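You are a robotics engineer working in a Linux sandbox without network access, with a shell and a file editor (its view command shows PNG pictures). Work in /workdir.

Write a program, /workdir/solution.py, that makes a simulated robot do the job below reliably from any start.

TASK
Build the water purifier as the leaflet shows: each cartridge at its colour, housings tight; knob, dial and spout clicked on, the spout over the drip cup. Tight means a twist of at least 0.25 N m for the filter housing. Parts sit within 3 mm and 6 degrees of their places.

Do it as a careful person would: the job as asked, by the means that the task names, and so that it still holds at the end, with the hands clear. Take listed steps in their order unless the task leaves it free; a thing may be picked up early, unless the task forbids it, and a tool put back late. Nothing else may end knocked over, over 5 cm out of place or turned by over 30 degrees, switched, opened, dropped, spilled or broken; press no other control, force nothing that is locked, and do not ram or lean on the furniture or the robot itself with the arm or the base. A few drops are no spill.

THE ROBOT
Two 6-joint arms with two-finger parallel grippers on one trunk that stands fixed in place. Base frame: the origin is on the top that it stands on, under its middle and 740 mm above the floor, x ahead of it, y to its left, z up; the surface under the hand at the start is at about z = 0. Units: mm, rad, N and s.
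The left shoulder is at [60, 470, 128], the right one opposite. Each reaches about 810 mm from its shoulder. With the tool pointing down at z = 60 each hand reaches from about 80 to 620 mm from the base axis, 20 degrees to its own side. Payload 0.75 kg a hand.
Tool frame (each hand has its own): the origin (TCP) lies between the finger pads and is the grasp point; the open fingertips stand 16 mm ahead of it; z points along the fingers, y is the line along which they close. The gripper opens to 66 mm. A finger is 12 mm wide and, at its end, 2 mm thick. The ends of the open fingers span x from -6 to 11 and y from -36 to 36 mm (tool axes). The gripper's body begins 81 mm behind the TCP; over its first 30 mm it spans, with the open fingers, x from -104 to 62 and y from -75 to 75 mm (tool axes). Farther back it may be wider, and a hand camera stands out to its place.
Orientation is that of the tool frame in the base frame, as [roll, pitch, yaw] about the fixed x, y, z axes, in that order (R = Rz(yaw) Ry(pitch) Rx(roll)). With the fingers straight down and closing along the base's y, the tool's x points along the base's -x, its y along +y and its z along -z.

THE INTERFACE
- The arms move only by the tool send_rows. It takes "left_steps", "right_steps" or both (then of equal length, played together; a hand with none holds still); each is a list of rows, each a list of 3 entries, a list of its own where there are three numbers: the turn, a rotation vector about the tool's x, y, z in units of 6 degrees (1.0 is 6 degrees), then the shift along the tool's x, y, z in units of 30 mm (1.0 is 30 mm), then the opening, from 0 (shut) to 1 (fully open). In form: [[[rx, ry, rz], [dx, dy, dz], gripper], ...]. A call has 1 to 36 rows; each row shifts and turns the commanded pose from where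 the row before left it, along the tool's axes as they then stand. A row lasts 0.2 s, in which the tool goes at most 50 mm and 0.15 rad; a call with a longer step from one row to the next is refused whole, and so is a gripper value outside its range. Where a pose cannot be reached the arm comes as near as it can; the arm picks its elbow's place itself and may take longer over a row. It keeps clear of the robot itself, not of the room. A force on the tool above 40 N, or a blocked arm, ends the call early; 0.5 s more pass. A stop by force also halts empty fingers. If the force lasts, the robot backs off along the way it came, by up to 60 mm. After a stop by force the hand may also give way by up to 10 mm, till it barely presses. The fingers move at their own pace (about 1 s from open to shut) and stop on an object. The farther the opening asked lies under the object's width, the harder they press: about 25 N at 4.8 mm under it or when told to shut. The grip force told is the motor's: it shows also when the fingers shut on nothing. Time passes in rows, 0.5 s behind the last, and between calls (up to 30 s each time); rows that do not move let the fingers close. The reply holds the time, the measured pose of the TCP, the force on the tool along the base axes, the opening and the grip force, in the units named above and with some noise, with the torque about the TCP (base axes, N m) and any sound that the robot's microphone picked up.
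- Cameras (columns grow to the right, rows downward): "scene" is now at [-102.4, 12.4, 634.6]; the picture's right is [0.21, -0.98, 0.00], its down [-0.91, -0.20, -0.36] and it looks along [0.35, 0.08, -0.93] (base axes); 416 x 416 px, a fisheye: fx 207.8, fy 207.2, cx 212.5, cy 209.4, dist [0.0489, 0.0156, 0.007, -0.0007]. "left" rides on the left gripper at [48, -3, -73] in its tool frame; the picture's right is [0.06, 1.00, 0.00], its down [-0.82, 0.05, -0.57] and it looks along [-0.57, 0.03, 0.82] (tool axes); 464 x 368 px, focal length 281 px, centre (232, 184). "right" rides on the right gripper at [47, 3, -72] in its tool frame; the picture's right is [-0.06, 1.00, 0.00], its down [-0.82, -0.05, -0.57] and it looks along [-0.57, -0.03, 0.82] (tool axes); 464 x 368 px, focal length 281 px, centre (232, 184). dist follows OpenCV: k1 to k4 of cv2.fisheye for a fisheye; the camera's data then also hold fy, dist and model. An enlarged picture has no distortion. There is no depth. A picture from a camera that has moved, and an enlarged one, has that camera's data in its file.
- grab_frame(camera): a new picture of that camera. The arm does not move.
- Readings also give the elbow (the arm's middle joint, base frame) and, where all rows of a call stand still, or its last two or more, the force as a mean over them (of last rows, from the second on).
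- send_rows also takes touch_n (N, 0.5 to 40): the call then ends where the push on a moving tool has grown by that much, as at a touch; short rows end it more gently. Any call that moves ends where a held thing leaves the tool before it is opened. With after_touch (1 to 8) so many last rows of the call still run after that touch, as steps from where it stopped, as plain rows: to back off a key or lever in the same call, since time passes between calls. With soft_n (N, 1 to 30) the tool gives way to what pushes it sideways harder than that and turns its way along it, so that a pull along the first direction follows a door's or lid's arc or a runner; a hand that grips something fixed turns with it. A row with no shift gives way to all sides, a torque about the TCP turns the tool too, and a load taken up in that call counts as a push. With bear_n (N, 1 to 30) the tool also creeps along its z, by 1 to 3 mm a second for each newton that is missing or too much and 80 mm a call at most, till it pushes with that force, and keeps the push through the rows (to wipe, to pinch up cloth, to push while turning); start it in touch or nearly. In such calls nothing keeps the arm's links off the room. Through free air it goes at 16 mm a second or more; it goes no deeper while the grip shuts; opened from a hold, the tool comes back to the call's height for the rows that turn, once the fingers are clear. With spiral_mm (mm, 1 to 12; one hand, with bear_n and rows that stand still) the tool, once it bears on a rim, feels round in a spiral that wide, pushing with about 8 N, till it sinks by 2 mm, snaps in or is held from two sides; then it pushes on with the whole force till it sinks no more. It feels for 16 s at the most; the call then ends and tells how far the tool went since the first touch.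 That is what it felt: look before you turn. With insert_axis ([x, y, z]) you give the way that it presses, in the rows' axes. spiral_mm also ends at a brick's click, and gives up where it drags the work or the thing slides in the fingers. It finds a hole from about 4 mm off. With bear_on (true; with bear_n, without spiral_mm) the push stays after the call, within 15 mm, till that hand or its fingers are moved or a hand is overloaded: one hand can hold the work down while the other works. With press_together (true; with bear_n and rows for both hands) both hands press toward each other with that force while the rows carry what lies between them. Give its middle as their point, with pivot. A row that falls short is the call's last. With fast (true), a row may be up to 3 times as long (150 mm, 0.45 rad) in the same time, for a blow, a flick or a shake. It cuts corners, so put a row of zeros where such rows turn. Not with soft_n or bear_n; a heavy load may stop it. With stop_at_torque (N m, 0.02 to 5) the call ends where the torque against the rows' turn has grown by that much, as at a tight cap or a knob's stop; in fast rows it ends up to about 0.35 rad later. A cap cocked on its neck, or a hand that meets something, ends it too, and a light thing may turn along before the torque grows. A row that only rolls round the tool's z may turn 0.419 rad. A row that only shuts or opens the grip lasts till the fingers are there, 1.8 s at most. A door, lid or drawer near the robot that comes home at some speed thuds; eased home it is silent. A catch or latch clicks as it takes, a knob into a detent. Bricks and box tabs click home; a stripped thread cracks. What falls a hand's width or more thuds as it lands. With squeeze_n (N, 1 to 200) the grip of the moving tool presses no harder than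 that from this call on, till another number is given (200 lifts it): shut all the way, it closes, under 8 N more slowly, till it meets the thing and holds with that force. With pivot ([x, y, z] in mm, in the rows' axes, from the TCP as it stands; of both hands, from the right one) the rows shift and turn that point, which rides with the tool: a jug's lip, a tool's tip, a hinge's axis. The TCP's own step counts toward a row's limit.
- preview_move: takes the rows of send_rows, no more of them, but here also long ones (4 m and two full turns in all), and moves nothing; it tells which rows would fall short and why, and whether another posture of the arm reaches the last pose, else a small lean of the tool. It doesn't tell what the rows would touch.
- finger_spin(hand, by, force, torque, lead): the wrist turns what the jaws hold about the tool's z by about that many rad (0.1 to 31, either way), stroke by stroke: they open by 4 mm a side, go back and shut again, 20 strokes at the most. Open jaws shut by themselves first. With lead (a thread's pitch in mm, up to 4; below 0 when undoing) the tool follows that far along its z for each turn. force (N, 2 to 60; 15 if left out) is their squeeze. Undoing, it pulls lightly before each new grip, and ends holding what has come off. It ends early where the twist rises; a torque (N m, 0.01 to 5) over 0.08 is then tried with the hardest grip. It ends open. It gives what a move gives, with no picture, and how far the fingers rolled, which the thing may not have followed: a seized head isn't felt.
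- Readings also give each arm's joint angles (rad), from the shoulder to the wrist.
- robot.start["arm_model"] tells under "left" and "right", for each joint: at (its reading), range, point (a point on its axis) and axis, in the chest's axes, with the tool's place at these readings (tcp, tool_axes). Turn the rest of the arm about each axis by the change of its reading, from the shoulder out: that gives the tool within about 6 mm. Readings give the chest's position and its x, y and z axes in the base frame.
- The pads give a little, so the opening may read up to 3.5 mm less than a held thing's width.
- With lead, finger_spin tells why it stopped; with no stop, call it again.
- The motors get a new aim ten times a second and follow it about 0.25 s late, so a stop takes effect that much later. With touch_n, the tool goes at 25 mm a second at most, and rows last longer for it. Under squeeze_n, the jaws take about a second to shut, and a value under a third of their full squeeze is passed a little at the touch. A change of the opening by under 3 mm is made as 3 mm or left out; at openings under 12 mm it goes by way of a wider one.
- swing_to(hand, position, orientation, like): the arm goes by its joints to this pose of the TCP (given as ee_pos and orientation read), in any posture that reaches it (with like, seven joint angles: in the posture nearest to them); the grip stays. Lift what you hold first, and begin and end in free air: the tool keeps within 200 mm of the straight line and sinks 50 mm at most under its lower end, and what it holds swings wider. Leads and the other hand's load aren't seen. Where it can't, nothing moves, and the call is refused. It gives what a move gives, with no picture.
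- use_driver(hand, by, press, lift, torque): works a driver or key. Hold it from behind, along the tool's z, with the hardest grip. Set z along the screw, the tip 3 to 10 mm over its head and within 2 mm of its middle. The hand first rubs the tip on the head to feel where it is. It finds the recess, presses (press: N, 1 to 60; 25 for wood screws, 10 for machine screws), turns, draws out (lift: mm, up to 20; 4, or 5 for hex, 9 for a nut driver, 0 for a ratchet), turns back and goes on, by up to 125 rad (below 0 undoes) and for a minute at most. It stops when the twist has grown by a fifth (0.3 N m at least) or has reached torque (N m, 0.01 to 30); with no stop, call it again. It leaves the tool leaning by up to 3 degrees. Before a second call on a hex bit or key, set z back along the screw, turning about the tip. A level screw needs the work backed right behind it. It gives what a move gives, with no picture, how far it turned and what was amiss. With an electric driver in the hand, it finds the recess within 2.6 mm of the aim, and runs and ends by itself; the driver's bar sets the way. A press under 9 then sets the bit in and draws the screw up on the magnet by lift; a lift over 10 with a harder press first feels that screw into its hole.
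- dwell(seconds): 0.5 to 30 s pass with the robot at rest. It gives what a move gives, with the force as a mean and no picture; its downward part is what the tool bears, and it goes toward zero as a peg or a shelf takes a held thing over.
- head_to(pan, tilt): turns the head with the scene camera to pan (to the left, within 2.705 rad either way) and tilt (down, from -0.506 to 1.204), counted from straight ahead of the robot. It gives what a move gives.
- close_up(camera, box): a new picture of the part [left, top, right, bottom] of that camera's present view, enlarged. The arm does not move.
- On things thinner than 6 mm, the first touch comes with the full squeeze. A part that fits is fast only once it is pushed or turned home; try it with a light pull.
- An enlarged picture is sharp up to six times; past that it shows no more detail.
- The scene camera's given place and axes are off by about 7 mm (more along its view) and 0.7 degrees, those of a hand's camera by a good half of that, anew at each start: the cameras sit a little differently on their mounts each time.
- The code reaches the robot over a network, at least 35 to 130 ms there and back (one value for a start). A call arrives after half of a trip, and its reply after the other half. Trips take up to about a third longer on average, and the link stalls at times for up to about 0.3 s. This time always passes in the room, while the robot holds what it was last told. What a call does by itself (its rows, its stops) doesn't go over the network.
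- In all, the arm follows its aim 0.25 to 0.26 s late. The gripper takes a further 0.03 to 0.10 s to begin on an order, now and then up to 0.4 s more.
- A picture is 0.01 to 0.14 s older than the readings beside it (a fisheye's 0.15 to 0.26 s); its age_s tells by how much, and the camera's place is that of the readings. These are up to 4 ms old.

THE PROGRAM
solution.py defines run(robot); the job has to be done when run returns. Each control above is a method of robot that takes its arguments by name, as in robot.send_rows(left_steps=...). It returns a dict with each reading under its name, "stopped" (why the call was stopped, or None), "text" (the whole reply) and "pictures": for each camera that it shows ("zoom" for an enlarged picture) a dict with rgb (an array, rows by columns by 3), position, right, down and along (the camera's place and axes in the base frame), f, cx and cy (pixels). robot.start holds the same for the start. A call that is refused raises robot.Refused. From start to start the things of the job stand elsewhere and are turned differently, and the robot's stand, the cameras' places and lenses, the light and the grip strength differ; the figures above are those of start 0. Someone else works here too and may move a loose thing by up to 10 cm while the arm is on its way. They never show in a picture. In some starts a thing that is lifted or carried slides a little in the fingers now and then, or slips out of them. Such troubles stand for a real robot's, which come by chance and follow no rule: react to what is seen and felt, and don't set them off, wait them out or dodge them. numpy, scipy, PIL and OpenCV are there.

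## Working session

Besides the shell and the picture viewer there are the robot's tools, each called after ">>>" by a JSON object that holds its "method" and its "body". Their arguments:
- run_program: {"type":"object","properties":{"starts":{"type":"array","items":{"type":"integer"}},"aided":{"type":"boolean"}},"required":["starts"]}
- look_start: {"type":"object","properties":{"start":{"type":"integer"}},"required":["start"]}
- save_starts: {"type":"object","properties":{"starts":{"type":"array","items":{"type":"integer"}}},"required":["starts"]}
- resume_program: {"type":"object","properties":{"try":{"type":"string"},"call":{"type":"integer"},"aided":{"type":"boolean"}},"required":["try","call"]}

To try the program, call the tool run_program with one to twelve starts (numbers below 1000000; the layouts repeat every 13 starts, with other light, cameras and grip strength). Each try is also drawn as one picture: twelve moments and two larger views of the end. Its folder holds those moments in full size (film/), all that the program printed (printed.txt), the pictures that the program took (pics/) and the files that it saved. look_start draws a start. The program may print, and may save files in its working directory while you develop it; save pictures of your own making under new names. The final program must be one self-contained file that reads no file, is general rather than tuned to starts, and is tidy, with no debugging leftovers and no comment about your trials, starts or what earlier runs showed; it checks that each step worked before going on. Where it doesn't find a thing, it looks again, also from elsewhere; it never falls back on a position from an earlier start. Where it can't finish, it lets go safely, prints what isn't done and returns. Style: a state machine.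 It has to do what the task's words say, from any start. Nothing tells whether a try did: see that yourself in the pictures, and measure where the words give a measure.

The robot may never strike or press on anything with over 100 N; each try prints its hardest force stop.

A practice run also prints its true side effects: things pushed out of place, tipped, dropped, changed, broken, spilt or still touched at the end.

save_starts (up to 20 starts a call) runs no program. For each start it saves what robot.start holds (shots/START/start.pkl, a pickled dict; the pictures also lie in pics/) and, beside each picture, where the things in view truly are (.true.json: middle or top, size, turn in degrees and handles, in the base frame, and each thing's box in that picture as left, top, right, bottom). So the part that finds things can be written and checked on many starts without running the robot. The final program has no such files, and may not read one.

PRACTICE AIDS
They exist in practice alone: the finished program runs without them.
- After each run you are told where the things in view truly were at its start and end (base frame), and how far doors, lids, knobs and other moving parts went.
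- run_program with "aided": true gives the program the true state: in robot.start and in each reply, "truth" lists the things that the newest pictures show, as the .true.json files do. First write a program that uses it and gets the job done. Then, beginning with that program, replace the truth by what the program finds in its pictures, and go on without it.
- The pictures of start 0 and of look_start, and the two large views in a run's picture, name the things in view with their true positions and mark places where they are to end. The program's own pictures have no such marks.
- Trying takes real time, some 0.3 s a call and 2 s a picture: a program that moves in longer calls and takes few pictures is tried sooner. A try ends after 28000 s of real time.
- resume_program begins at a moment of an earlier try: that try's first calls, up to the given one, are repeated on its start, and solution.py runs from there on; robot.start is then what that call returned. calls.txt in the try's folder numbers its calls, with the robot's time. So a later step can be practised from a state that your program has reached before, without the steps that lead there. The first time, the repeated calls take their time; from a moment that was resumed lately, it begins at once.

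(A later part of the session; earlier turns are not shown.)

```bash
cd /workdir/dev; cat src/40_arm.py src/50_planning.py
```

```text
# -------------------------------------------------------------------- arms

UPPER_ARM, ELBOW_BEND = np.hypot(300, 59.55), np.arctan2(59.55, 300)
FOREARM, HAND = 300.0, 199.7
FULL_OPENING = 66.0
WAIST_LIMIT = 1.37  # about here the shoulder meets the trunk
TOOL_IN_LINK = np.array([[0.0, 0, 1], [0, 1, 0], [-1, 0, 0]])
POINTING_DOWN = np.diag([-1.0, 1, -1])
PINCH = np.array([3.0, 0.0, 16.0])  # the middle between the fingertips, in the tool's frame
TIP_POINTS, FINGER_POINTS = 24, 84  # so many of the hand's points lie on the fingertips and on the fingers
# By how much (rad) each joint stays behind its aim.
SAG, SAG_PER_MM = np.array([0, 4, -10, 0, 0, 0]) / 1000, np.array([0, -5e-5, 0, 0, 0, 0])
FRICTION = np.array([4.6, 10, 7, 3, 3, 4]) / 1000
STIFFNESS = np.array([43, 265, 227, 78, 37, 10.4]) * 1000  # of the joints, in N mm / rad


class Trouble(Exception):
    """A step did not work; the state machine decides what to try next."""


def tool_axes(bearing, lean):
    """Fingers level with each other, pointing down and leaning toward the bearing."""
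    return turn(2, bearing) @ turn(1, -np.asarray(lean, float)) @ POINTING_DOWN


def hand_points(opening):
    """Points on the hand's surface in the tool's frame; the fingers come first."""
    fingers = []
    for z, back, front, inner, outer in ((16, -2, 8.5, 0, 2), (6, -6, 11, 0.5, 6.5), (-6, -10, 14, 1, 11),
                                         (-20, -15, 18, 2, 16), (-34, -21, 22, 3, 21), (-48, -26, 27, 3, 24),
                                         (-64, -22, 22, 3, 24)):
        fingers += [(x, side * (opening / 2 + y), z) for side in (-1, 1) for x in (back, (back + front) / 2, front)
                    for y in (inner, outer)]
    bar = grid((-21, 1, 23), np.linspace(-75, 75, 9), (-72, -102))
    camera = grid((26, 42, 62), (-9, 9), (-71, -92))
    block = [(x, y, z) for x, z in ((-36, -80), (-62, -103), (-78, -96), (-95, -89), (-113, -118), (-72, -137))
             for y in (-22, 0, 22)]
    wrist = [(33 * np.cos(a), 33 * np.sin(a), z) for z in (-125, -160, -195, -225) for a in np.arange(6) * 60 * DEG]
    return np.concatenate([fingers, bar, camera, block, wrist])


class Arm:
    """One arm with its camera. Joints and poses are the true ones unless named as read or aimed."""

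    def __init__(self, rig, side):
        self.rig, self.side = rig, side
        start = rig.reading
        model = start["arm_model"][side]
        self.sign = np.sign(model["axis"][0][2])
        self.shoulder = self.told_shoulder = np.add(model["point"][1], start["chest position"])
        self.limits = np.delete(model["range"], 2, 0)
        self.limits[0] = np.clip(self.limits[0], -2.0, WAIST_LIMIT)
        self.offsets = np.zeros(6)
        picture = start["pictures"][side]
        self.told_mount = inverse(self.read_pose) @ camera_pose(picture)
        self.mount = self.told_mount
        self.focal = picture["f"]
        self.size = np.array(picture["rgb"].shape[1::-1])
        self.jaw = 1.0
        self.aim = self.read_joints
        self.aim_known = False
        self.drift, self.friction = np.zeros(6), FRICTION

    # kinematics

    def links(self, q):
        """The elbow, the wrist and the tool's pose."""
        q = np.moveaxis(np.asarray(q, float), -1, 0)
        waist = turn(2, self.sign * q[0])
        elbow = self.shoulder + (waist @ turn(1, q[1] + ELBOW_BEND))[..., 2] * UPPER_ARM
        forearm = waist @ turn(1, q[1] + q[2] - np.pi / 2)
        wrist = elbow + forearm[..., 0] * FOREARM
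        hand = forearm @ turn(0, self.sign * q[3]) @ turn(1, q[4]) @ turn(0, self.sign * q[5])
        return elbow, wrist, pose_of(hand @ TOOL_IN_LINK, wrist + hand[..., 0] * HAND)

    def forward(self, q):
        return self.links(q)[2]

    def told(self, q):
        """The tool's pose as the robot reckons it from read joints."""
        return shifted(self.forward(q), self.told_shoulder - self.shoulder)

    def solve(self, pose):
        """Joints for tool poses, and how much room (rad) they leave to every limit; below 0: out of reach."""
        d = pose[..., :3, 3] - pose[..., :3, 2] * HAND - self.shoulder
        reach = np.linalg.norm(d, axis=-1)
        waist = np.arctan2(d[..., 1], d[..., 0])
        raised = np.arccos(np.clip((UPPER_ARM ** 2 + reach ** 2 - FOREARM ** 2) / (2 * UPPER_ARM * reach), -1, 1))
        bent = np.arccos(np.clip((reach ** 2 - UPPER_ARM ** 2 - FOREARM ** 2) / (2 * UPPER_ARM * FOREARM), -1, 1))
        shoulder = np.arctan2(np.hypot(d[..., 0], d[..., 1]), d[..., 2]) - raised - ELBOW_BEND
        elbow = bent + ELBOW_BEND
        forearm = turn(2, waist) @ turn(1, shoulder + elbow - np.pi / 2)
        m = np.swapaxes(forearm, -1, -2) @ pose[..., :3, :3] @ TOOL_IN_LINK.T
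        q = np.stack([self.sign * waist, shoulder, elbow, self.sign * np.arctan2(m[..., 1, 0], -m[..., 2, 0]),
                      np.arccos(np.clip(m[..., 0, 0], -1, 1)), self.sign * np.arctan2(m[..., 0, 1], m[..., 0, 2])], -1)
        read = q - self.offsets
        room = np.minimum(read - self.limits[:, 0], self.limits[:, 1] - read).min(-1) - 0.04
        return q, np.min([room, bent - 0.2, np.minimum(q, read)[..., 4] - 0.2, 2.4 - np.abs(q[..., 3])], 0)

    def joint_step(self, q, pose, target):
        """The small change of joints that moves the tool from the pose to the target."""
        scale = np.array([150, 150, 150, 1, 1, 1])
        here = self.forward(q)
        slopes = np.stack([step_between(here, t) for t in self.forward(q + 1e-5 * np.eye(6))], 1) * 1e5
        slopes *= scale[:, None]
        return np.linalg.solve(slopes.T @ slopes + 100 * np.eye(6), slopes.T @ (step_between(pose, target) * scale))

    def levers(self, q, point):
        """How far a point of the tool moves with each joint (3 x 6, mm / rad)."""
        return ((self.forward(q + 1e-5 * np.eye(6)) - self.forward(q))[:, :3] @ np.r_[point, 1]).T * 1e5

    def pushing(self, pose, force):
        """The joints to aim at for the fingertips to push with a force, if something holds them at the pose."""
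        q = self.solve(pose)[0]
        return q + force @ self.levers(q, PINCH) / STIFFNESS

    def outline(self):
        """Sets of points whose hulls hold the arm."""
        elbow, wrist, tool = self.links(self.joints)
        cube = grid(*[(-42, 42)] * 3)
        hand = Fingers(self.opening).hulls() + [hand_points(self.opening)[FINGER_POINTS:]]
        return [np.vstack([self.shoulder + cube, elbow + cube]), np.vstack([elbow + cube, wrist + cube])] + [
            carry(tool, points) for points in hand]

    def solids(self):
        elbow, wrist, tool = self.links(self.joints)
        side = self.opening / 2
        hand = [box((-113, -75, -137), (62, 75, -70)), box((-27, -side - 50, -70), (27, side + 50, -25)),
                box((-15, -side - 16, -25), (18, side + 16, 16)), cylinder(42, -HAND - 40, -100)]
        return [rod(self.shoulder, elbow, 48), rod(elbow, wrist, 42)] + [solid.placed(tool) for solid in hand]

    # readings

    def reads(self, name):
        return self.rig.reading[f"{self.side}_{name}"]

    @property
    def read_pose(self):
        return pose_of(Rotation.from_euler("xyz", self.reads("orientation")).as_matrix(), self.reads("ee_pos"))

    @property
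    def read_joints(self):
        q = np.delete(self.reads("joint angles"), 2)
        return q + self.joint_step(q, self.told(q), self.read_pose)

    @property
    def joints(self):
        return self.read_joints + self.offsets

    @property
    def pose(self):
        return self.forward(self.joints)

    @property
    def opening(self):
        return self.reads("grip_width")

    # motion

    def lag(self, q, way):
        """How far the aim must lead joints that move in the given ways, against weight and friction."""
        lever = np.linalg.norm(self.links(q)[1][:2] - self.shoulder[:2])
        return SAG + lever * SAG_PER_MM + self.friction * way + self.drift

    def send(self, rows, **options):
        """Plays rows. Returns why they were stopped, or None."""
        self.rig.take(self.rig.robot.send_rows(**{f"{self.side}_steps": rows}, **options))
        reply = self.rig.reading
        return reply["stopped"] or ("out of reach" if "out of reach" in reply["text"] else None)

    def rest(self):
        """Aims the joints afresh at where they stand, after a call that left the aim unknown."""
        self.aim = self.read_joints
        aim = self.aim + self.lag(self.aim, 0)
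        pose = self.told(aim)
        try:
            self.rig.take(self.rig.robot.swing_to(
                hand=self.side, position=pose[:3, 3].tolist(), like=np.insert(aim, 2, 0).tolist(),
                orientation=Rotation.from_matrix(pose[:3, :3]).as_euler("xyz").tolist()))
            self.aim, self.aim_known = aim, True
        except self.rig.robot.Refused:
            self.aim_known = False

    def press(self, force):
        """Bears straight down on what holds the hand up, and eases off again."""
        forces = np.minimum(np.arange(1, 13) / 8, 1) * force
        self.follow([self.pushing(self.pose, -UP * push) for push in forces], free=False, relax=False)
        self.ease()

    def ease(self):
        self.follow([self.joints] * 2, free=False)

    def follow(self, path, free=True, relax=True, **options):
        """Plays a path of joints, one row each, and takes the aim's lead back at its end if it is to relax.
        A move through free air also tells how the aim has drifted. Returns why it was stopped, or None."""
        start = last = self.read_joints
        way, aims = np.zeros(6), [self.aim]
        for i, q in enumerate(np.asarray(path) - self.offsets):
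            moves = np.abs(q - last) > 7e-4
            way, last = np.where(moves, np.sign(q - last), way), np.where(moves, q, last)
            self.drift = self.drift * (0.87 if i else 1)
            aims.append(last + self.lag(last, way))
        if relax:
            aims += [aims[-1]] * 2 + [last + self.lag(last, 0)]
        rows = []
        poses = self.forward(aims)
        for before, after in zip(poses, poses[1:]):
            step = step_between(np.eye(4), inverse(before) @ after)
            parts = int(max(np.linalg.norm(step[:3]) / 0.145, np.linalg.norm(step[3:]) / 48)) + 1
            for i in range(parts):
                shift = rotation(-step[:3] * i / parts) @ step[3:] / parts
                rows.append([(step[:3] / parts / (6 * DEG)).tolist(), (shift / 30).tolist(), self.jaw])
        for some in np.array_split(np.arange(len(rows)), -(-len(rows) // 36)):
            stopped = self.send([rows[i] for i in some], **options)
            if stopped:
                self.rest()
                return stopped
        self.aim = aims[-1]
        note(self, last, way)  #dev
        if free:
            now = self.read_joints
            went = np.where(way != 0, way, np.sign(now - start) * (np.abs(now - start) > 0.0015))
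            miss = np.clip(last - now + self.friction * (way - went) / 2, -0.012, 0.012)
            self.drift = self.drift + 0.7 * miss * np.abs(went)
            self.friction = np.clip(self.friction + 0.04 * miss * way, 0.6 * FRICTION, 1.4 * FRICTION)
        return None

    def line(self, target, speed):
        """Joints along the straight way to a tool pose, a row's travel apart."""
        start = self.pose
        step = step_between(start, target)
        count = int(max(np.linalg.norm(step[3:]) / (speed * 0.2), np.linalg.norm(step[:3]) / 0.08)) + 1
        path, room = self.solve(nudged(start, np.arange(1, count + 1)[:, None] / count * step))
        if room.min() < -0.17 or np.abs(np.diff([self.joints, *path], axis=0)).max() > 0.8:
            raise Trouble("a straight move leaves the arm's reach")
        return path

    def glide(self, target, speed=80, **options):
        stopped = self.follow(self.line(target, speed), **options)
        if stopped:
            raise Trouble(f"the {self.side} arm was stopped: {stopped}")

    def settle(self, target, within, point=PINCH, upright=1.0, tries=8):
        """Works against the joints' friction till a point of the tool is where the target has it.
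        upright tells how much a miss in height counts."""
        for _ in range(tries + 1):
            q = self.joints
            miss = carry(target, point) - carry(self.pose, point)
            askew = np.linalg.norm(step_between(self.pose, target)[:3]) > 0.015
            if np.linalg.norm(miss * (1, 1, upright)) < within and not askew or _ == tries:
                return np.linalg.norm(miss)
            step = self.joint_step(q, self.pose, target)
            if not askew:
                slopes = self.levers(q, point).T[:3]
                step = np.r_[np.linalg.solve(slopes @ slopes.T + 400 * np.eye(3), slopes @ miss), 0, 0, 0]
                step[np.abs(step) < 8e-4] = 0
            stopped = self.follow([q + step], relax=False)
            if stopped:
                raise Trouble(f"the {self.side} arm was stopped: {stopped}")

    def travel(self, corners):
        """Runs through a list of joints, easing in and out."""
        corners = np.array(corners)
        dense = np.concatenate([np.linspace(a, b, 25, endpoint=False) for a, b in zip(corners, corners[1:])]
                               + [corners[-1:]])
        poses = self.forward(dense)
        shift = np.linalg.norm(np.diff(poses[:, :3, 3], axis=0), axis=1) / 42
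        spin = Rotation.from_matrix(np.swapaxes(poses[:-1, :3, :3], 1, 2) @ poses[1:, :3, :3]).magnitude() / 0.13
        clock = np.r_[0, np.cumsum(np.max([shift, spin, np.abs(np.diff(dense, axis=0)).max(1) / 0.17], 0))]
        pace = np.ones(int(clock[-1]) + 3)
        pace[[0, -1]], pace[[1, -2]] = 0.3, np.minimum(pace[[1, -2]], 0.7)
        ticks = np.cumsum(pace) / pace.sum() * clock[-1]
        stopped = self.follow(np.stack([np.interp(ticks, clock, joint) for joint in dense.T], 1))
        if stopped:
            raise Trouble(f"the {self.side} arm was stopped: {stopped}")

    def set_jaw(self, opening, squeeze=200):
        self.jaw = float(np.clip(opening / FULL_OPENING, 0, 1))
        self.send([[[0, 0, 0], [0, 0, 0], self.jaw]], squeeze_n=squeeze)

    # pictures

    def look(self, around=None, zoom=1.0):
        """A picture of the hand camera with the fingers masked; enlarged around a point if asked."""
        if around is None or zoom <= 1:
            picture = self.rig.robot.grab_frame(camera=self.side)["pictures"][self.side]
        else:
            c = carry(inverse(self.pose @ self.mount), around)
            half = self.size / 2 / zoom
            middle = np.clip(self.size / 2 + self.focal * c[:2] / max(c[2], 1), half, self.size - half)
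            window = np.round(np.r_[middle - half, middle + half]).astype(int).tolist()
            picture = self.rig.robot.close_up(camera=self.side, box=window)["pictures"]["zoom"]
        read = camera_pose(picture) @ inverse(self.told_mount)
        self.rig.take({f"{self.side}_ee_pos": read[:3, 3],
                       f"{self.side}_orientation": Rotation.from_matrix(read[:3, :3]).as_euler("xyz")})
        pose = self.pose
        view = View(picture["rgb"], picture["f"], (picture["cx"], picture["cy"]), pose @ self.mount)
        for hull in Fingers(self.opening).hulls():
            view.cover(carry(pose, hull), 3 + view.f / 140)
        return view

    def close_look(self, middle, size):
        """A wide picture, and an enlarged one of a thing unless it fills the wide one."""
        zoom = min(0.95 * np.linalg.norm(middle - carry(self.pose, self.mount[:3, 3])) / size, 4)
        return [self.look()] + ([self.look(middle, zoom)] if zoom > 1.3 else [])


def camera_pose(picture):
    axes = np.stack([picture["right"], picture["down"], picture["along"]], 1)
    return pose_of(Rotation.from_matrix(axes).as_matrix(), picture["position"])


class Rig:
    """The robot and its newest readings."""

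    def __init__(self, robot):
        self.robot = robot
        self.reading = dict(robot.start)
        self.sounds = []
        self.arms = [Arm(self, side) for side in ("left", "right")]

    def take(self, reply):
        self.reading.update(reply)
        for line in reply.get("text", "").splitlines():
            if line.startswith("heard:"):
                self.sounds += line[6:].replace(",", " ").split()


# ---------------------------------------------------------------- planning

BACK_OFF = 60.0  # along the fingers, before a grasp and after a release
HOVER = 10.0  # under a part that waits over its place
LIFT = 25.0  # off the table
HOOK_TILTS = 13 * DEG, 7 * DEG  # of a ring, as it is dipped over its head and as it is let go
CRAMPED = 4.0  # what a stance loses if the hand barely clears what is around


def clearance(points, solids, limit=26.0):
    """The least distance of each set of points (..., n, 3) from the solids, up to the limit."""
    flat = points.reshape(-1, 3)
    least = np.full(len(flat), float(limit))
    x, y, z = np.ascontiguousarray(flat.T, np.float32)
    for solid in solids:
        reach = np.abs(solid.pose[:3, :3]) @ np.r_[solid.half[:1], solid.half[-2:]] + limit
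        low, high = np.float32([solid.pose[:3, 3] - reach, solid.pose[:3, 3] + reach])
        near = np.flatnonzero((z < high[2]) & (x > low[0]) & (x < high[0]) & (y > low[1]) & (y < high[1]))
        if len(near):
            least[near] = np.minimum(least[near], solid.distance(flat[near]))
    return least.reshape(points.shape[:-1]).min(-1)


def surface_points(shape, around=10):
    """Points over the outside of a shape's cylinders."""
    points = []
    for solid in shape.solids:
        radius, half = solid.half
        rings = grid(np.arange(around) * 2 * np.pi / around, np.linspace(-half, half, 2 + int(half / 10)))
        points.append(carry(solid.pose, np.c_[radius * np.cos(rings[:, 0]), radius * np.sin(rings[:, 0]), rings[:, 1]]))
    return np.concatenate(points)


def spread_over(poses, points):
    return points @ np.swapaxes(poses[..., :3, :3], -1, -2) + poses[..., None, :3, 3]


def arm_clearance(arm, q, points, solids, limit=26.0):
    """Room of the hand's points and of the arm's links from the solids and the table."""
    elbow, wrist, tool = arm.links(q)
    hand = spread_over(tool, points)
    links = elbow[..., None, :] + np.linspace(0, 1, 8)[:, None] * (wrist - elbow)[..., None, :]
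    return np.min([clearance(hand, solids, limit), hand[..., 2].min(-1), clearance(links, solids, limit + 38) - 38], 0)


def plan_path(arm, goal, points, solids, margin=35.0):
    """Corners of a way through joint space that keeps a margin, except near its own ends."""
    start = arm.joints
    ends = np.array([start, goal])
    end_room = arm_clearance(arm, ends, points, solids, margin + 5)
    end_points = spread_over(arm.forward(ends), points[::12])
    random = np.random.default_rng(0)

    def is_free(a, b):
        q = np.linspace(a, b, 3 + int(np.abs(b - a) @ (45, 45, 30, 16, 16, 9)))
        spots = spread_over(arm.forward(q), points[::12])
        gone = np.linalg.norm(spots[:, None] - end_points, axis=-1).max(-1)
        needed = np.minimum(margin, (end_room - 3 + 0.25 * np.maximum(gone - 20, 0)).min(1))
        return np.all(arm_clearance(arm, q, points, solids, margin + 5) >= needed)

    def raised(q, up, back):
        pose = arm.forward(q)
        inward = unit((arm.shoulder - pose[:3, 3]) * (1, 1, 0))
        lifted, room = arm.solve(shifted(pose, up * UP + back * inward))
        return lifted if room > 0 and np.abs(lifted - q).max() < 1.2 else q - np.array([0, up / 520, 0, 0, 0, 0])

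    if is_free(start, goal):
        return [start, goal]
    lifts = [(0, 0), (50, 0), (100, 0), (100, 50), (160, 0), (170, 70), (240, 50), (300, 100)]
    exits = [[(up, q) for up, back in lifts for q in [raised(end, up, back)] if not up or is_free(end, q)]
             for end in ends]
    for _, a, b in sorted(((i + j, a, b) for i, a in exits[0] for j, b in exits[1]), key=lambda way: way[0]):
        if is_free(a, b):
            return [start, a, b, goal]
    trees = [[[end, q] for _, q in found] for end, found in zip(ends, exits)]
    for attempt in range(500):
        grown, other = trees[attempt % 2], trees[1 - attempt % 2]
        branch = grown[random.integers(len(grown))]
        q = branch[-1] + random.normal((0, -0.1, 0, 0, 0, 0), (0.15, 0.15, 0.2, 0.2, 0.25, 0.4))
        if arm.solve(arm.forward(q))[1] < 0 or q[4] < 0.2 or not is_free(branch[-1], q):
            continue
        grown.append(branch + [q])
        for far in sorted(other, key=lambda way: way[-1][1])[:2]:
            if is_free(q, far[-1]):
                way = grown[-1] + far[::-1]
                return way[::-1] if attempt % 2 else way
    if margin > 12:
        return plan_path(arm, goal, points, solids, margin / 2)
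    raise Trouble("no free way for the arm")


def spread_for(kind, letting_go=False):
    """The opening with which the fingers come to a part or leave it."""
    return min(kind.width + (10 if kind.wall or letting_go else 20), FULL_OPENING)


def pinches(kind, hold):
    """Tool poses in a part's own frame for one way to take it, and their leans."""
    slim = hold.past == 0
    leans = np.array([0, 8, 16, 24, 31, 37, 43, 48] + ([] if slim else [56, 65, 75, 85, 95])) * DEG
    bearings, leans, aside, rolls = grid(np.arange(hold.sides) * 2 * np.pi / hold.sides, np.r_[leans, -leans[1:]],
                                         np.unique([-kind.wall, kind.wall]), span(0.41 * bool(hold.out), 0.2)).T
    axes = turn(0, rolls) @ tool_axes(bearings, leans)
    pads = PINCH - hold.past * UP + slim * 2.75 * np.sign(leans)[:, None] * X_AXIS + aside[:, None] * Y_AXIS
    heights = hold.height + slim * 2.5 * np.abs(np.sin(leans))
    return pose_of(axes, heights[:, None] * UP + hold.out * X_AXIS - (axes @ pads[..., None])[..., 0]), np.abs(leans)


@cache
def grasps_of(kind):
    """The tool poses in a part's own frame that keep the hand clear of the part, what each costs,
    and what more it costs to push with it."""
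    found, solids = [], kind.shape.solids
    for hold in kind.holds:
        grasps, leans = pinches(kind, hold)
        fits = clearance(spread_over(grasps, hand_points(kind.width)[FINGER_POINTS:]), solids) > 8
        if kind is SWAN_NECK:
            for distance in np.arange(0, BACK_OFF, 8):
                fits &= clearance(spread_over(backed(grasps, distance), hand_points(spread_for(kind))), solids) > 6
            flat = np.abs(grasps[:, 0, 1]) < 0.01
            for opening in (kind.width, kind.width + 12):
                fits &= flat | (clearance(spread_over(grasps, hand_points(opening)), solids[2:]) > 8)
        costs = hold.cost + (3.0 if kind.wall else 0.6) * leans[fits]
        found.append((grasps[fits], costs, np.full(len(costs), hold.out / 50)))
    return [np.concatenate(column) for column in zip(*found)]


def backed(tool, distance=BACK_OFF):
    return shifted(tool, -distance * tool[..., :3, 2])


def stance_quality(arm, tools, rise, opening, solids):
    """How well the arm can stand at tool poses, come to them along the fingers and rise from
    them: at most 2, and minus infinity if it cannot."""
    ways = np.stack([tools, backed(tools), shifted(tools, rise * UP), backed(tools, BACK_OFF / 2),
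                     shifted(tools, rise / 2 * UP)], 1)
    q, room = arm.solve(ways)
    room = room.min(1)
    able = (room > 0) & (np.ptp(q, axis=1).max(1) < 1.0)
    quality = np.full(len(tools), -np.inf)
    if able.any():
        points = hand_points(opening)
        tips = spread_over(shifted(tools[able], 6 * UP), points[:TIP_POINTS])
        tips = np.minimum(clearance(tips, solids), tips[..., 2].min(-1))
        rest = arm_clearance(arm, q[able], points[TIP_POINTS:], solids).min(1)
        twist = np.abs(q[able, 0, 3]) * 0.15 + np.abs(q[able, 0, 5]) * 0.05 + np.abs(tools[able, 2, 1])
        least = np.minimum(tips + 1, rest)
        cramped = np.select([least > 5, least > -1], [0, CRAMPED + 0.3 * (5 - least)], np.inf)
        quality[able] = np.minimum(room[able] / 0.3, 1) ** 0.5 + np.minimum(rest / 25, 1) - twist - cramped
    return quality


def hooked(grasps, tilt):
    """Grasps of a ring, turned about its held wall so that its free side dips."""
    wall = (grasps @ np.r_[PINCH, 1])[..., :3] * (1, 1, 0)
    axes = rotation(np.cross(unit(wall), UP) * tilt)
    return pose_of(axes, wall - (axes @ wall[..., None])[..., 0]) @ grasps
```

```bash
cd /workdir; dmesg 2>/dev/null | tail -5; cat /sys/fs/cgroup/memory.events /sys/fs/cgroup/memory.peak /sys/fs/cgroup/memory.max 2>/dev/null; cat > dev/lg.sh <<'E'
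#!/bin/bash
# lg.sh RUN PATTERN [before] [after]
grep -v 'search\|^left\|^right\|^head\|seek\|^screw\|^twist' /workdir/runs/$1/log.txt | cut -c1-170 | grep -m1 -B${3:-12} -A${4:-30} "$2"
E
chmod +x dev/lg.sh; dev/lg.sh 043_start60 'TROUBLE' 28 22
```

```text
centred 0.5 [-0.39  0.1  16.94]
down to 8 [ 0.51  2.46 12.55] [0.1, 0.9, 0.6]
down to 8 [ 0.52  2.62 12.58] [0.4, 1.8, -0.1]
centred 0.3 [ 0.06 -0.1  16.83]
down to 8 [ 0.59  0.29 12.76] [-3.0, -2.9, 1.0]
down to 8 [ 0.64  0.16 12.72] [-4.3, -5.5, 1.5]
centred 0.3 [-0.15 -0.02 16.97]
down to 8 [ 2.69  0.76 12.56] [-1.1, -0.7, 0.1]
down to 8 [ 2.74  0.52 12.53] [-2.6, -1.6, -0.9]
centred 0.9 [-0.29 -0.38 15.8 ]
down to 8 [-1.57 -0.77 12.87] [-7.5, -7.7, -0.5]
down to 8 [-1.71 -0.72 12.88] [-6.9, -7.2, 1.3]
centred 0.6 [-0.4   0.39 17.  ]
down to 8 [ 0.3   3.49 13.78] [0.6, 0.0, 0.7]
down to 8 [ 0.06  3.55 13.69] [-1.6, -0.2, 0.2]
centred 0.7 [-0.17  0.45 18.18]
down to 8 [ 1.07  2.43 12.84] [3.7, 1.8, 1.5]
down to 8 [ 1.02  2.23 12.9 ] [1.9, 1.5, 2.0]
centred 1.4 [-0.95  0.1  15.95]
down to 8 [ 1.38  2.97 14.23] [4.0, 2.8, 1.4]
down to 8 [ 1.7   3.13 14.23] [5.2, 5.1, 1.8]
centred 1.5 [ 0.29  0.22 19.66]
down to 8 [ 0.57  2.44 13.49] [-1.3, -1.5, 2.3]
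down to 8 [ 0.55  2.66 13.4 ] [-2.5, -3.2, 2.1]
centred 0.9 [ 0.23  0.01 18.24]
down to 8 [ 0.46  3.31 13.88] [-0.7, -1.5, -1.1]
down to 8 [ 0.47  3.02 13.82] [-0.3, 0.6, 0.4]
centred 0.8 [ 0.12 -0.16 18.63]
TROUBLE insert the filter housing 1 does not go on
-- 517 withdraw 909 real 1961
base found 0.00 vis 0.00 [0. 0. 0. 0. 0. 0.] sd [1.2  1.2  0.71]
grip 0.65/0.71 vis 0.55 [-0.96 -0.08  0.95  1.65 -0.51 -0.28] opening 53.6 truth [ 1.3 -3.6  1.4  1.6  1. ] before [ 1.4 -2.4  2.4  0.3  1. ]
-- 524 bring 924 real 1980
-- 525 align 928 real 1984
base found 0.00 vis 0.00 [0. 0. 0. 0. 0. 0.] sd [1.2  1.2  0.71]
base found 0.69 vis 0.04 [ 0.    0.03 -0.03 -0.86  0.33  0.26] sd [0.96 0.91 0.6 ]
grip 0.63/0.75 vis 0.47 [ 1.08 -1.09 -1.03 -0.3   0.48 -2.28] opening 53.6 truth [ 0.6 -5.1  0.8  1.6  1. ] before [ 0.1 -4.3 -0.8  0.6  1. ]
-- 539 insert 943 real 2011
centred 1.2 [ -0.34  -0.69 109.04]
down to 99 [  2.77  -0.05 101.73] [3.2, 2.5, 0.4]
down to 99 [ 0.54 -0.96 97.79] [2.7, 4.3, -0.3]
centred 0.8 [-0.66 -0.09 17.89]
down to 8 [ 2.4   2.48 13.48] [4.3, 3.5, 2.6]
down to 8 [ 2.77  1.79 13.38] [1.1, 0.5, 0.7]
centred 0.4 [-0.1   0.36 17.2 ]
down to 8 [ 0.99  4.4  13.57] [4.7, 5.2, 3.1]
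down to 8 [ 0.51  0.91 12.31] [-4.6, -3.1, -1.5]
centred 1.0 [-0.49 -0.04 15.48]
down to 8 [ 2.71  0.31 12.08] [-0.5, -1.4, 1.0]
down to 8 [ 2.75  0.25 12.07] [-2.3, 0.4, -2.4]
centred 0.7 [ 0.54  0.35 15.81]
```

```bash
cd /workdir; cat dev/src/55_bench.py
```

```text
# ------------------------------------------------------------------- bench

SPIN_STEP = 7.5 * DEG  # between the tool's poses along a screwing stroke
PITCH = 4.0
LOOSE = 62.0  # the opening at which the fingers go back round a housing
DETOUR = 0.4  # the merit that a stop on the way costs


def alike(shape, pose):
    """The poses that look the same and do as well as this one."""
    if shape in (RING, CARTRIDGE):
        return [pose, pose @ pose_of(turn(0, np.pi), UP * shape.height)][:1 if pose[2, 2] > 0.9 else 2]
    return [pose]


@dataclass
class Move:
    """One carrying of a part: the hand, the tool's poses at both ends, and where the part goes."""
    arm: Arm
    take: np.ndarray
    put: np.ndarray
    merit: float
    goal: np.ndarray = None
    final: bool = False


class Bench:
    """What is known of the table and of the things on it."""

    def __init__(self, arms, base):
        self.arms, self.base = arms, base
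        self.parts = leaflet_steps()
        self.stands = {}  # the poses of the rings' board and of the spout's block
        self.fixtures = [box((-150, -50, 0), (25, 50, 700)), cylinder(62, 0, 20)]
        self.fixtures += [cylinder(118, 0, 20, arm.told_shoulder[:2]) for arm in arms]
        self.fixtures += [cylinder(70, 0, 160, arm.told_shoulder[:2]) for arm in arms]

    def solids(self, *without):
        solids = [solid.placed(pose) for shape, pose in [(BASE, self.base), *self.stands.items()]
                  for solid in shape.solids]
        return solids + self.fixtures + [solid for part in self.parts
                                         if part.pose is not None and part not in without for solid in part.solids]

    def floor(self, spots, margin=0.0):
        """The height of the top on which a thing would lie at each of the spots."""
        heights = np.zeros(len(spots))
        for shape, pose, height in ((RING_BOARD, self.stands.get(RING_BOARD), RIBS), (BASE, self.base, DECK)):
            if pose is not None:
                heights[(np.abs((spots - pose[:2, 3]) @ pose[:2, :2]) - margin < shape.half).all(1)] = height
        return heights

    def move_base(self, base):
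        for part in self.parts:
            if part.home:
                part.pose = base @ inverse(self.base) @ part.pose
        self.base = base

    def entry(self, part, pose):
        """How far a part at this pose has to rise to come off what it sits on."""
        seats = [(self.base @ other.seat)[:3, 3] - pose[:3, 3] for other in self.parts if other.kind is part.kind]
        heights = [seat[2] + part.kind.entry for seat in seats if np.linalg.norm(seat[:2]) < 12]
        if part.kind is SWAN_NECK and pose[2, 2] > 0.9:
            heights.append(PEG_TOP - pose[2, 3])
        return max(heights + [0.0])

    def supply(self, part):
        """The loose parts whose places are known and that would do for this one; those on the base go first."""
        loose = [other for other in self.twins(part) if other.pose is not None]
        return [other for other in loose if self.floor(other.pose[None, :2, 3], 25) == DECK] or loose

    def twins(self, part):
        """The parts like this one that are not on their seats."""
        return [other for other in self.parts if (other.kind, other.colour, other.home) == (part.kind, part.colour, False)]

    def stances(self, arm, part, pose, grasps, letting_go):
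        """For each grasp of a part at a pose: the best tool pose and its quality."""
        entry, spins = self.entry(part, pose), np.eye(4)[None]
        if part.kind.shape.round:
            spins = pose_of(turn(2, np.arctan2(pose[2, 1], pose[2, 0]) + np.arange(0, 360, 6) * DEG))
        ways = [grasps]
        if part.kind.wall and entry and letting_go:
            ways += [hooked(grasps, HOOK_TILTS[1]), shifted(hooked(grasps, HOOK_TILTS[0]), 14 * UP)]
        tools = pose @ spins @ np.array(ways)[:, :, None]
        quality = stance_quality(arm, tools.reshape(-1, 4, 4), max(entry + HOVER, LIFT),
                                 spread_for(part.kind, letting_go), self.solids(part)).reshape(tools.shape[:3]).min(0)
        return tools[0, np.arange(len(grasps)), quality.argmax(1)], quality.max(1)

    def options(self, part, pose, letting_go=False):
        return [self.stances(arm, part, pose, grasps_of(part.kind)[0], letting_go) for arm in self.arms]

    def best_move(self, kind, takes, puts):
        moves = []
        for arm, (take, a), (put, b) in zip(self.arms, takes, puts):
            merit = np.minimum(a, b) + 0.2 * np.maximum(a, b) - grasps_of(kind)[1]
            i = merit.argmax()
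            moves.append(Move(arm, take[i], put[i], merit[i]))
        return max(moves, key=lambda move: move.merit)

    def free_spots(self, part):
        """Poses in which the part could stand on the table for a change of hand or of grasp."""
        spots = grid(np.arange(190, 520, 20.0), np.arange(-460, 461, 20.0))
        column = np.concatenate([np.repeat(spots[:, None], 2, 1), np.tile([[[5], [60]]], (len(spots), 1, 1))], -1)
        room = clearance(column, self.solids(part), 110) - part.kind.shape.radius
        chosen = []
        for i in np.argsort(np.abs(spots[:, 1]) / 8 - room):
            if room[i] > 22 and all(np.linalg.norm(spots[i] - other) > 75 for other in chosen):
                chosen.append(spots[i])
        turns = [0] if part.kind.shape.round else np.arange(0, 360, 60) * DEG
        return [pose_of(turn(2, angle), (*spot, 0)) for spot in chosen[:14] for angle in turns]

    def stops(self, part):
        """Where a part can wait on its way. The spout cannot stand, but it can swivel loosely on its stub."""
        if part.kind is not SWAN_NECK:
            return self.free_spots(part)
        return [self.base @ part.seat @ pose_of(turn(2, angle * DEG), 3 * UP) for angle in range(-45, 226, 15)]

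    def plan(self, part):
        """The next carrying of a part: to its seat if a hand can do that well, else to a stop on the best way."""
        kind, seat = part.kind, self.base @ part.seat
        sources = [(other, pose, self.options(other, pose))
                   for other in self.supply(part) for pose in alike(kind.shape, other.pose)]
        puts = [[(tools, quality - grasps_of(kind)[2])
                 for tools, quality in self.options(part, shifted(seat, UP * kind.drop), True)]]
        goals, onward = [seat], np.array([np.inf])
        if max(self.best_move(kind, takes, puts[0]).merit for _, _, takes in sources) < 0.8:
            goals += self.stops(part)
            puts += [self.options(part, stop) for stop in goals[1:]]
            merits = np.array([[self.best_move(kind, a, b).merit for b in puts] for a in puts[1:]])
            onward = np.r_[np.inf, np.full(len(merits), -np.inf)]
            for _ in range(3 * bool(len(merits))):
                onward[1:] = (np.minimum(merits, onward) - DETOUR * (np.arange(len(goals)) > 0)).max(1)
        ways = [(min(move.merit, onward[i]) - DETOUR * (i > 0), move, i, other, pose)
                for other, pose, takes in sources for i, there in enumerate(puts)
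                for move in [self.best_move(kind, takes, there)]]
        merit, move, i, other, pose = max(ways, key=lambda way: way[0] + 0.01 * max(way[1].merit, -9))
        if merit == -np.inf:
            raise Trouble(f"no hand can bring the {part.name} to its place")
        part.swap(other)
        part.pose, move.goal, move.final = pose, goals[i], i == 0
        return move

    def adapt(self, move, part, grip):
        """Fits the end of a move to how the part sits in the fingers. Returns whether that can be done."""
        pose = shifted(move.goal, UP * part.kind.drop * move.final)
        (put,), (move.merit,) = self.stances(move.arm, part, pose, inverse(grip)[None], letting_go=True)
        if move.merit > -np.inf:
            move.put = put
        return move.merit > -CRAMPED / 2 or angle_between(move.put[:3, :3] @ grip[:3, 2], pose[:3, 2]) < 5 * DEG

    def plan_rest(self, part, arm, grip):
        """A way to stand a part that a hand holds on the table."""
        moves = [Move(arm, arm.pose, arm.pose, 0.0, spot) for spot in self.stops(part)]
        moves = [move for move in moves if self.adapt(move, part, grip) and move.merit > -np.inf]
        if not moves:
            raise Trouble(f"there is no place to set the {part.name} down")
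        return max(moves, key=lambda move: move.merit - np.linalg.norm(move.put[:3, 3] - arm.pose[:3, 3]) / 500)

    def plan_stroke(self, part):
        """The hand and the row of tool poses that turn a housing farthest, as upright as they can."""
        seat = self.base @ part.seat
        solids = self.solids(part)
        top = seat[:3, 3] + UP * (BOWL.drop + HOUSING.height)
        bearings = -np.arange(0, 4 * np.pi, SPIN_STEP)
        points = hand_points(LOOSE)
        ways = []
        for lean, depth in grid(np.array([0, 4, -4, 8, -8, 13, -13, 20, -20]) * DEG, (14, 26, 38, 50, 60)):
            tools = pose_of(tool_axes(bearings, lean), top - depth * UP)
            for arm in self.arms:
                q, room = arm.solve(tools)
                able = (room > 0) & (np.abs(q[:, 5] - arm.offsets[5]) < 2.9)
                if not able.any():
                    continue
                able &= arm_clearance(arm, arm.solve(shifted(tools, -BOWL.drop * UP))[0], points, solids) > 5
                able &= clearance(spread_over(tools, points[FINGER_POINTS:]),
                                  [cylinder(27, 0, top[2], top[:2])]) > 7
                joined = able[:-1] & able[1:] & (np.abs(np.diff(q, axis=0)).max(1) < 0.4)
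                enters = arm.solve(shifted(tools, UP * (depth + 25)))[1] > -0.1
                for first in np.flatnonzero(able[:len(tools) // 2]):
                    count = np.argmin(np.r_[joined[first:first + 36], False])
                    merit = np.log(count + 0.01) - 5 * abs(lean) - depth / 80 + min(room[first], 0.2)
                    ways.append((merit, arm, tools[first:first + count + 1]))
        merit, arm, stroke = max(ways, key=lambda way: way[0], default=(0, None, []))
        if len(stroke) < 5:
            raise Trouble(f"no hand can turn the {part.name}")
        return arm, stroke
```

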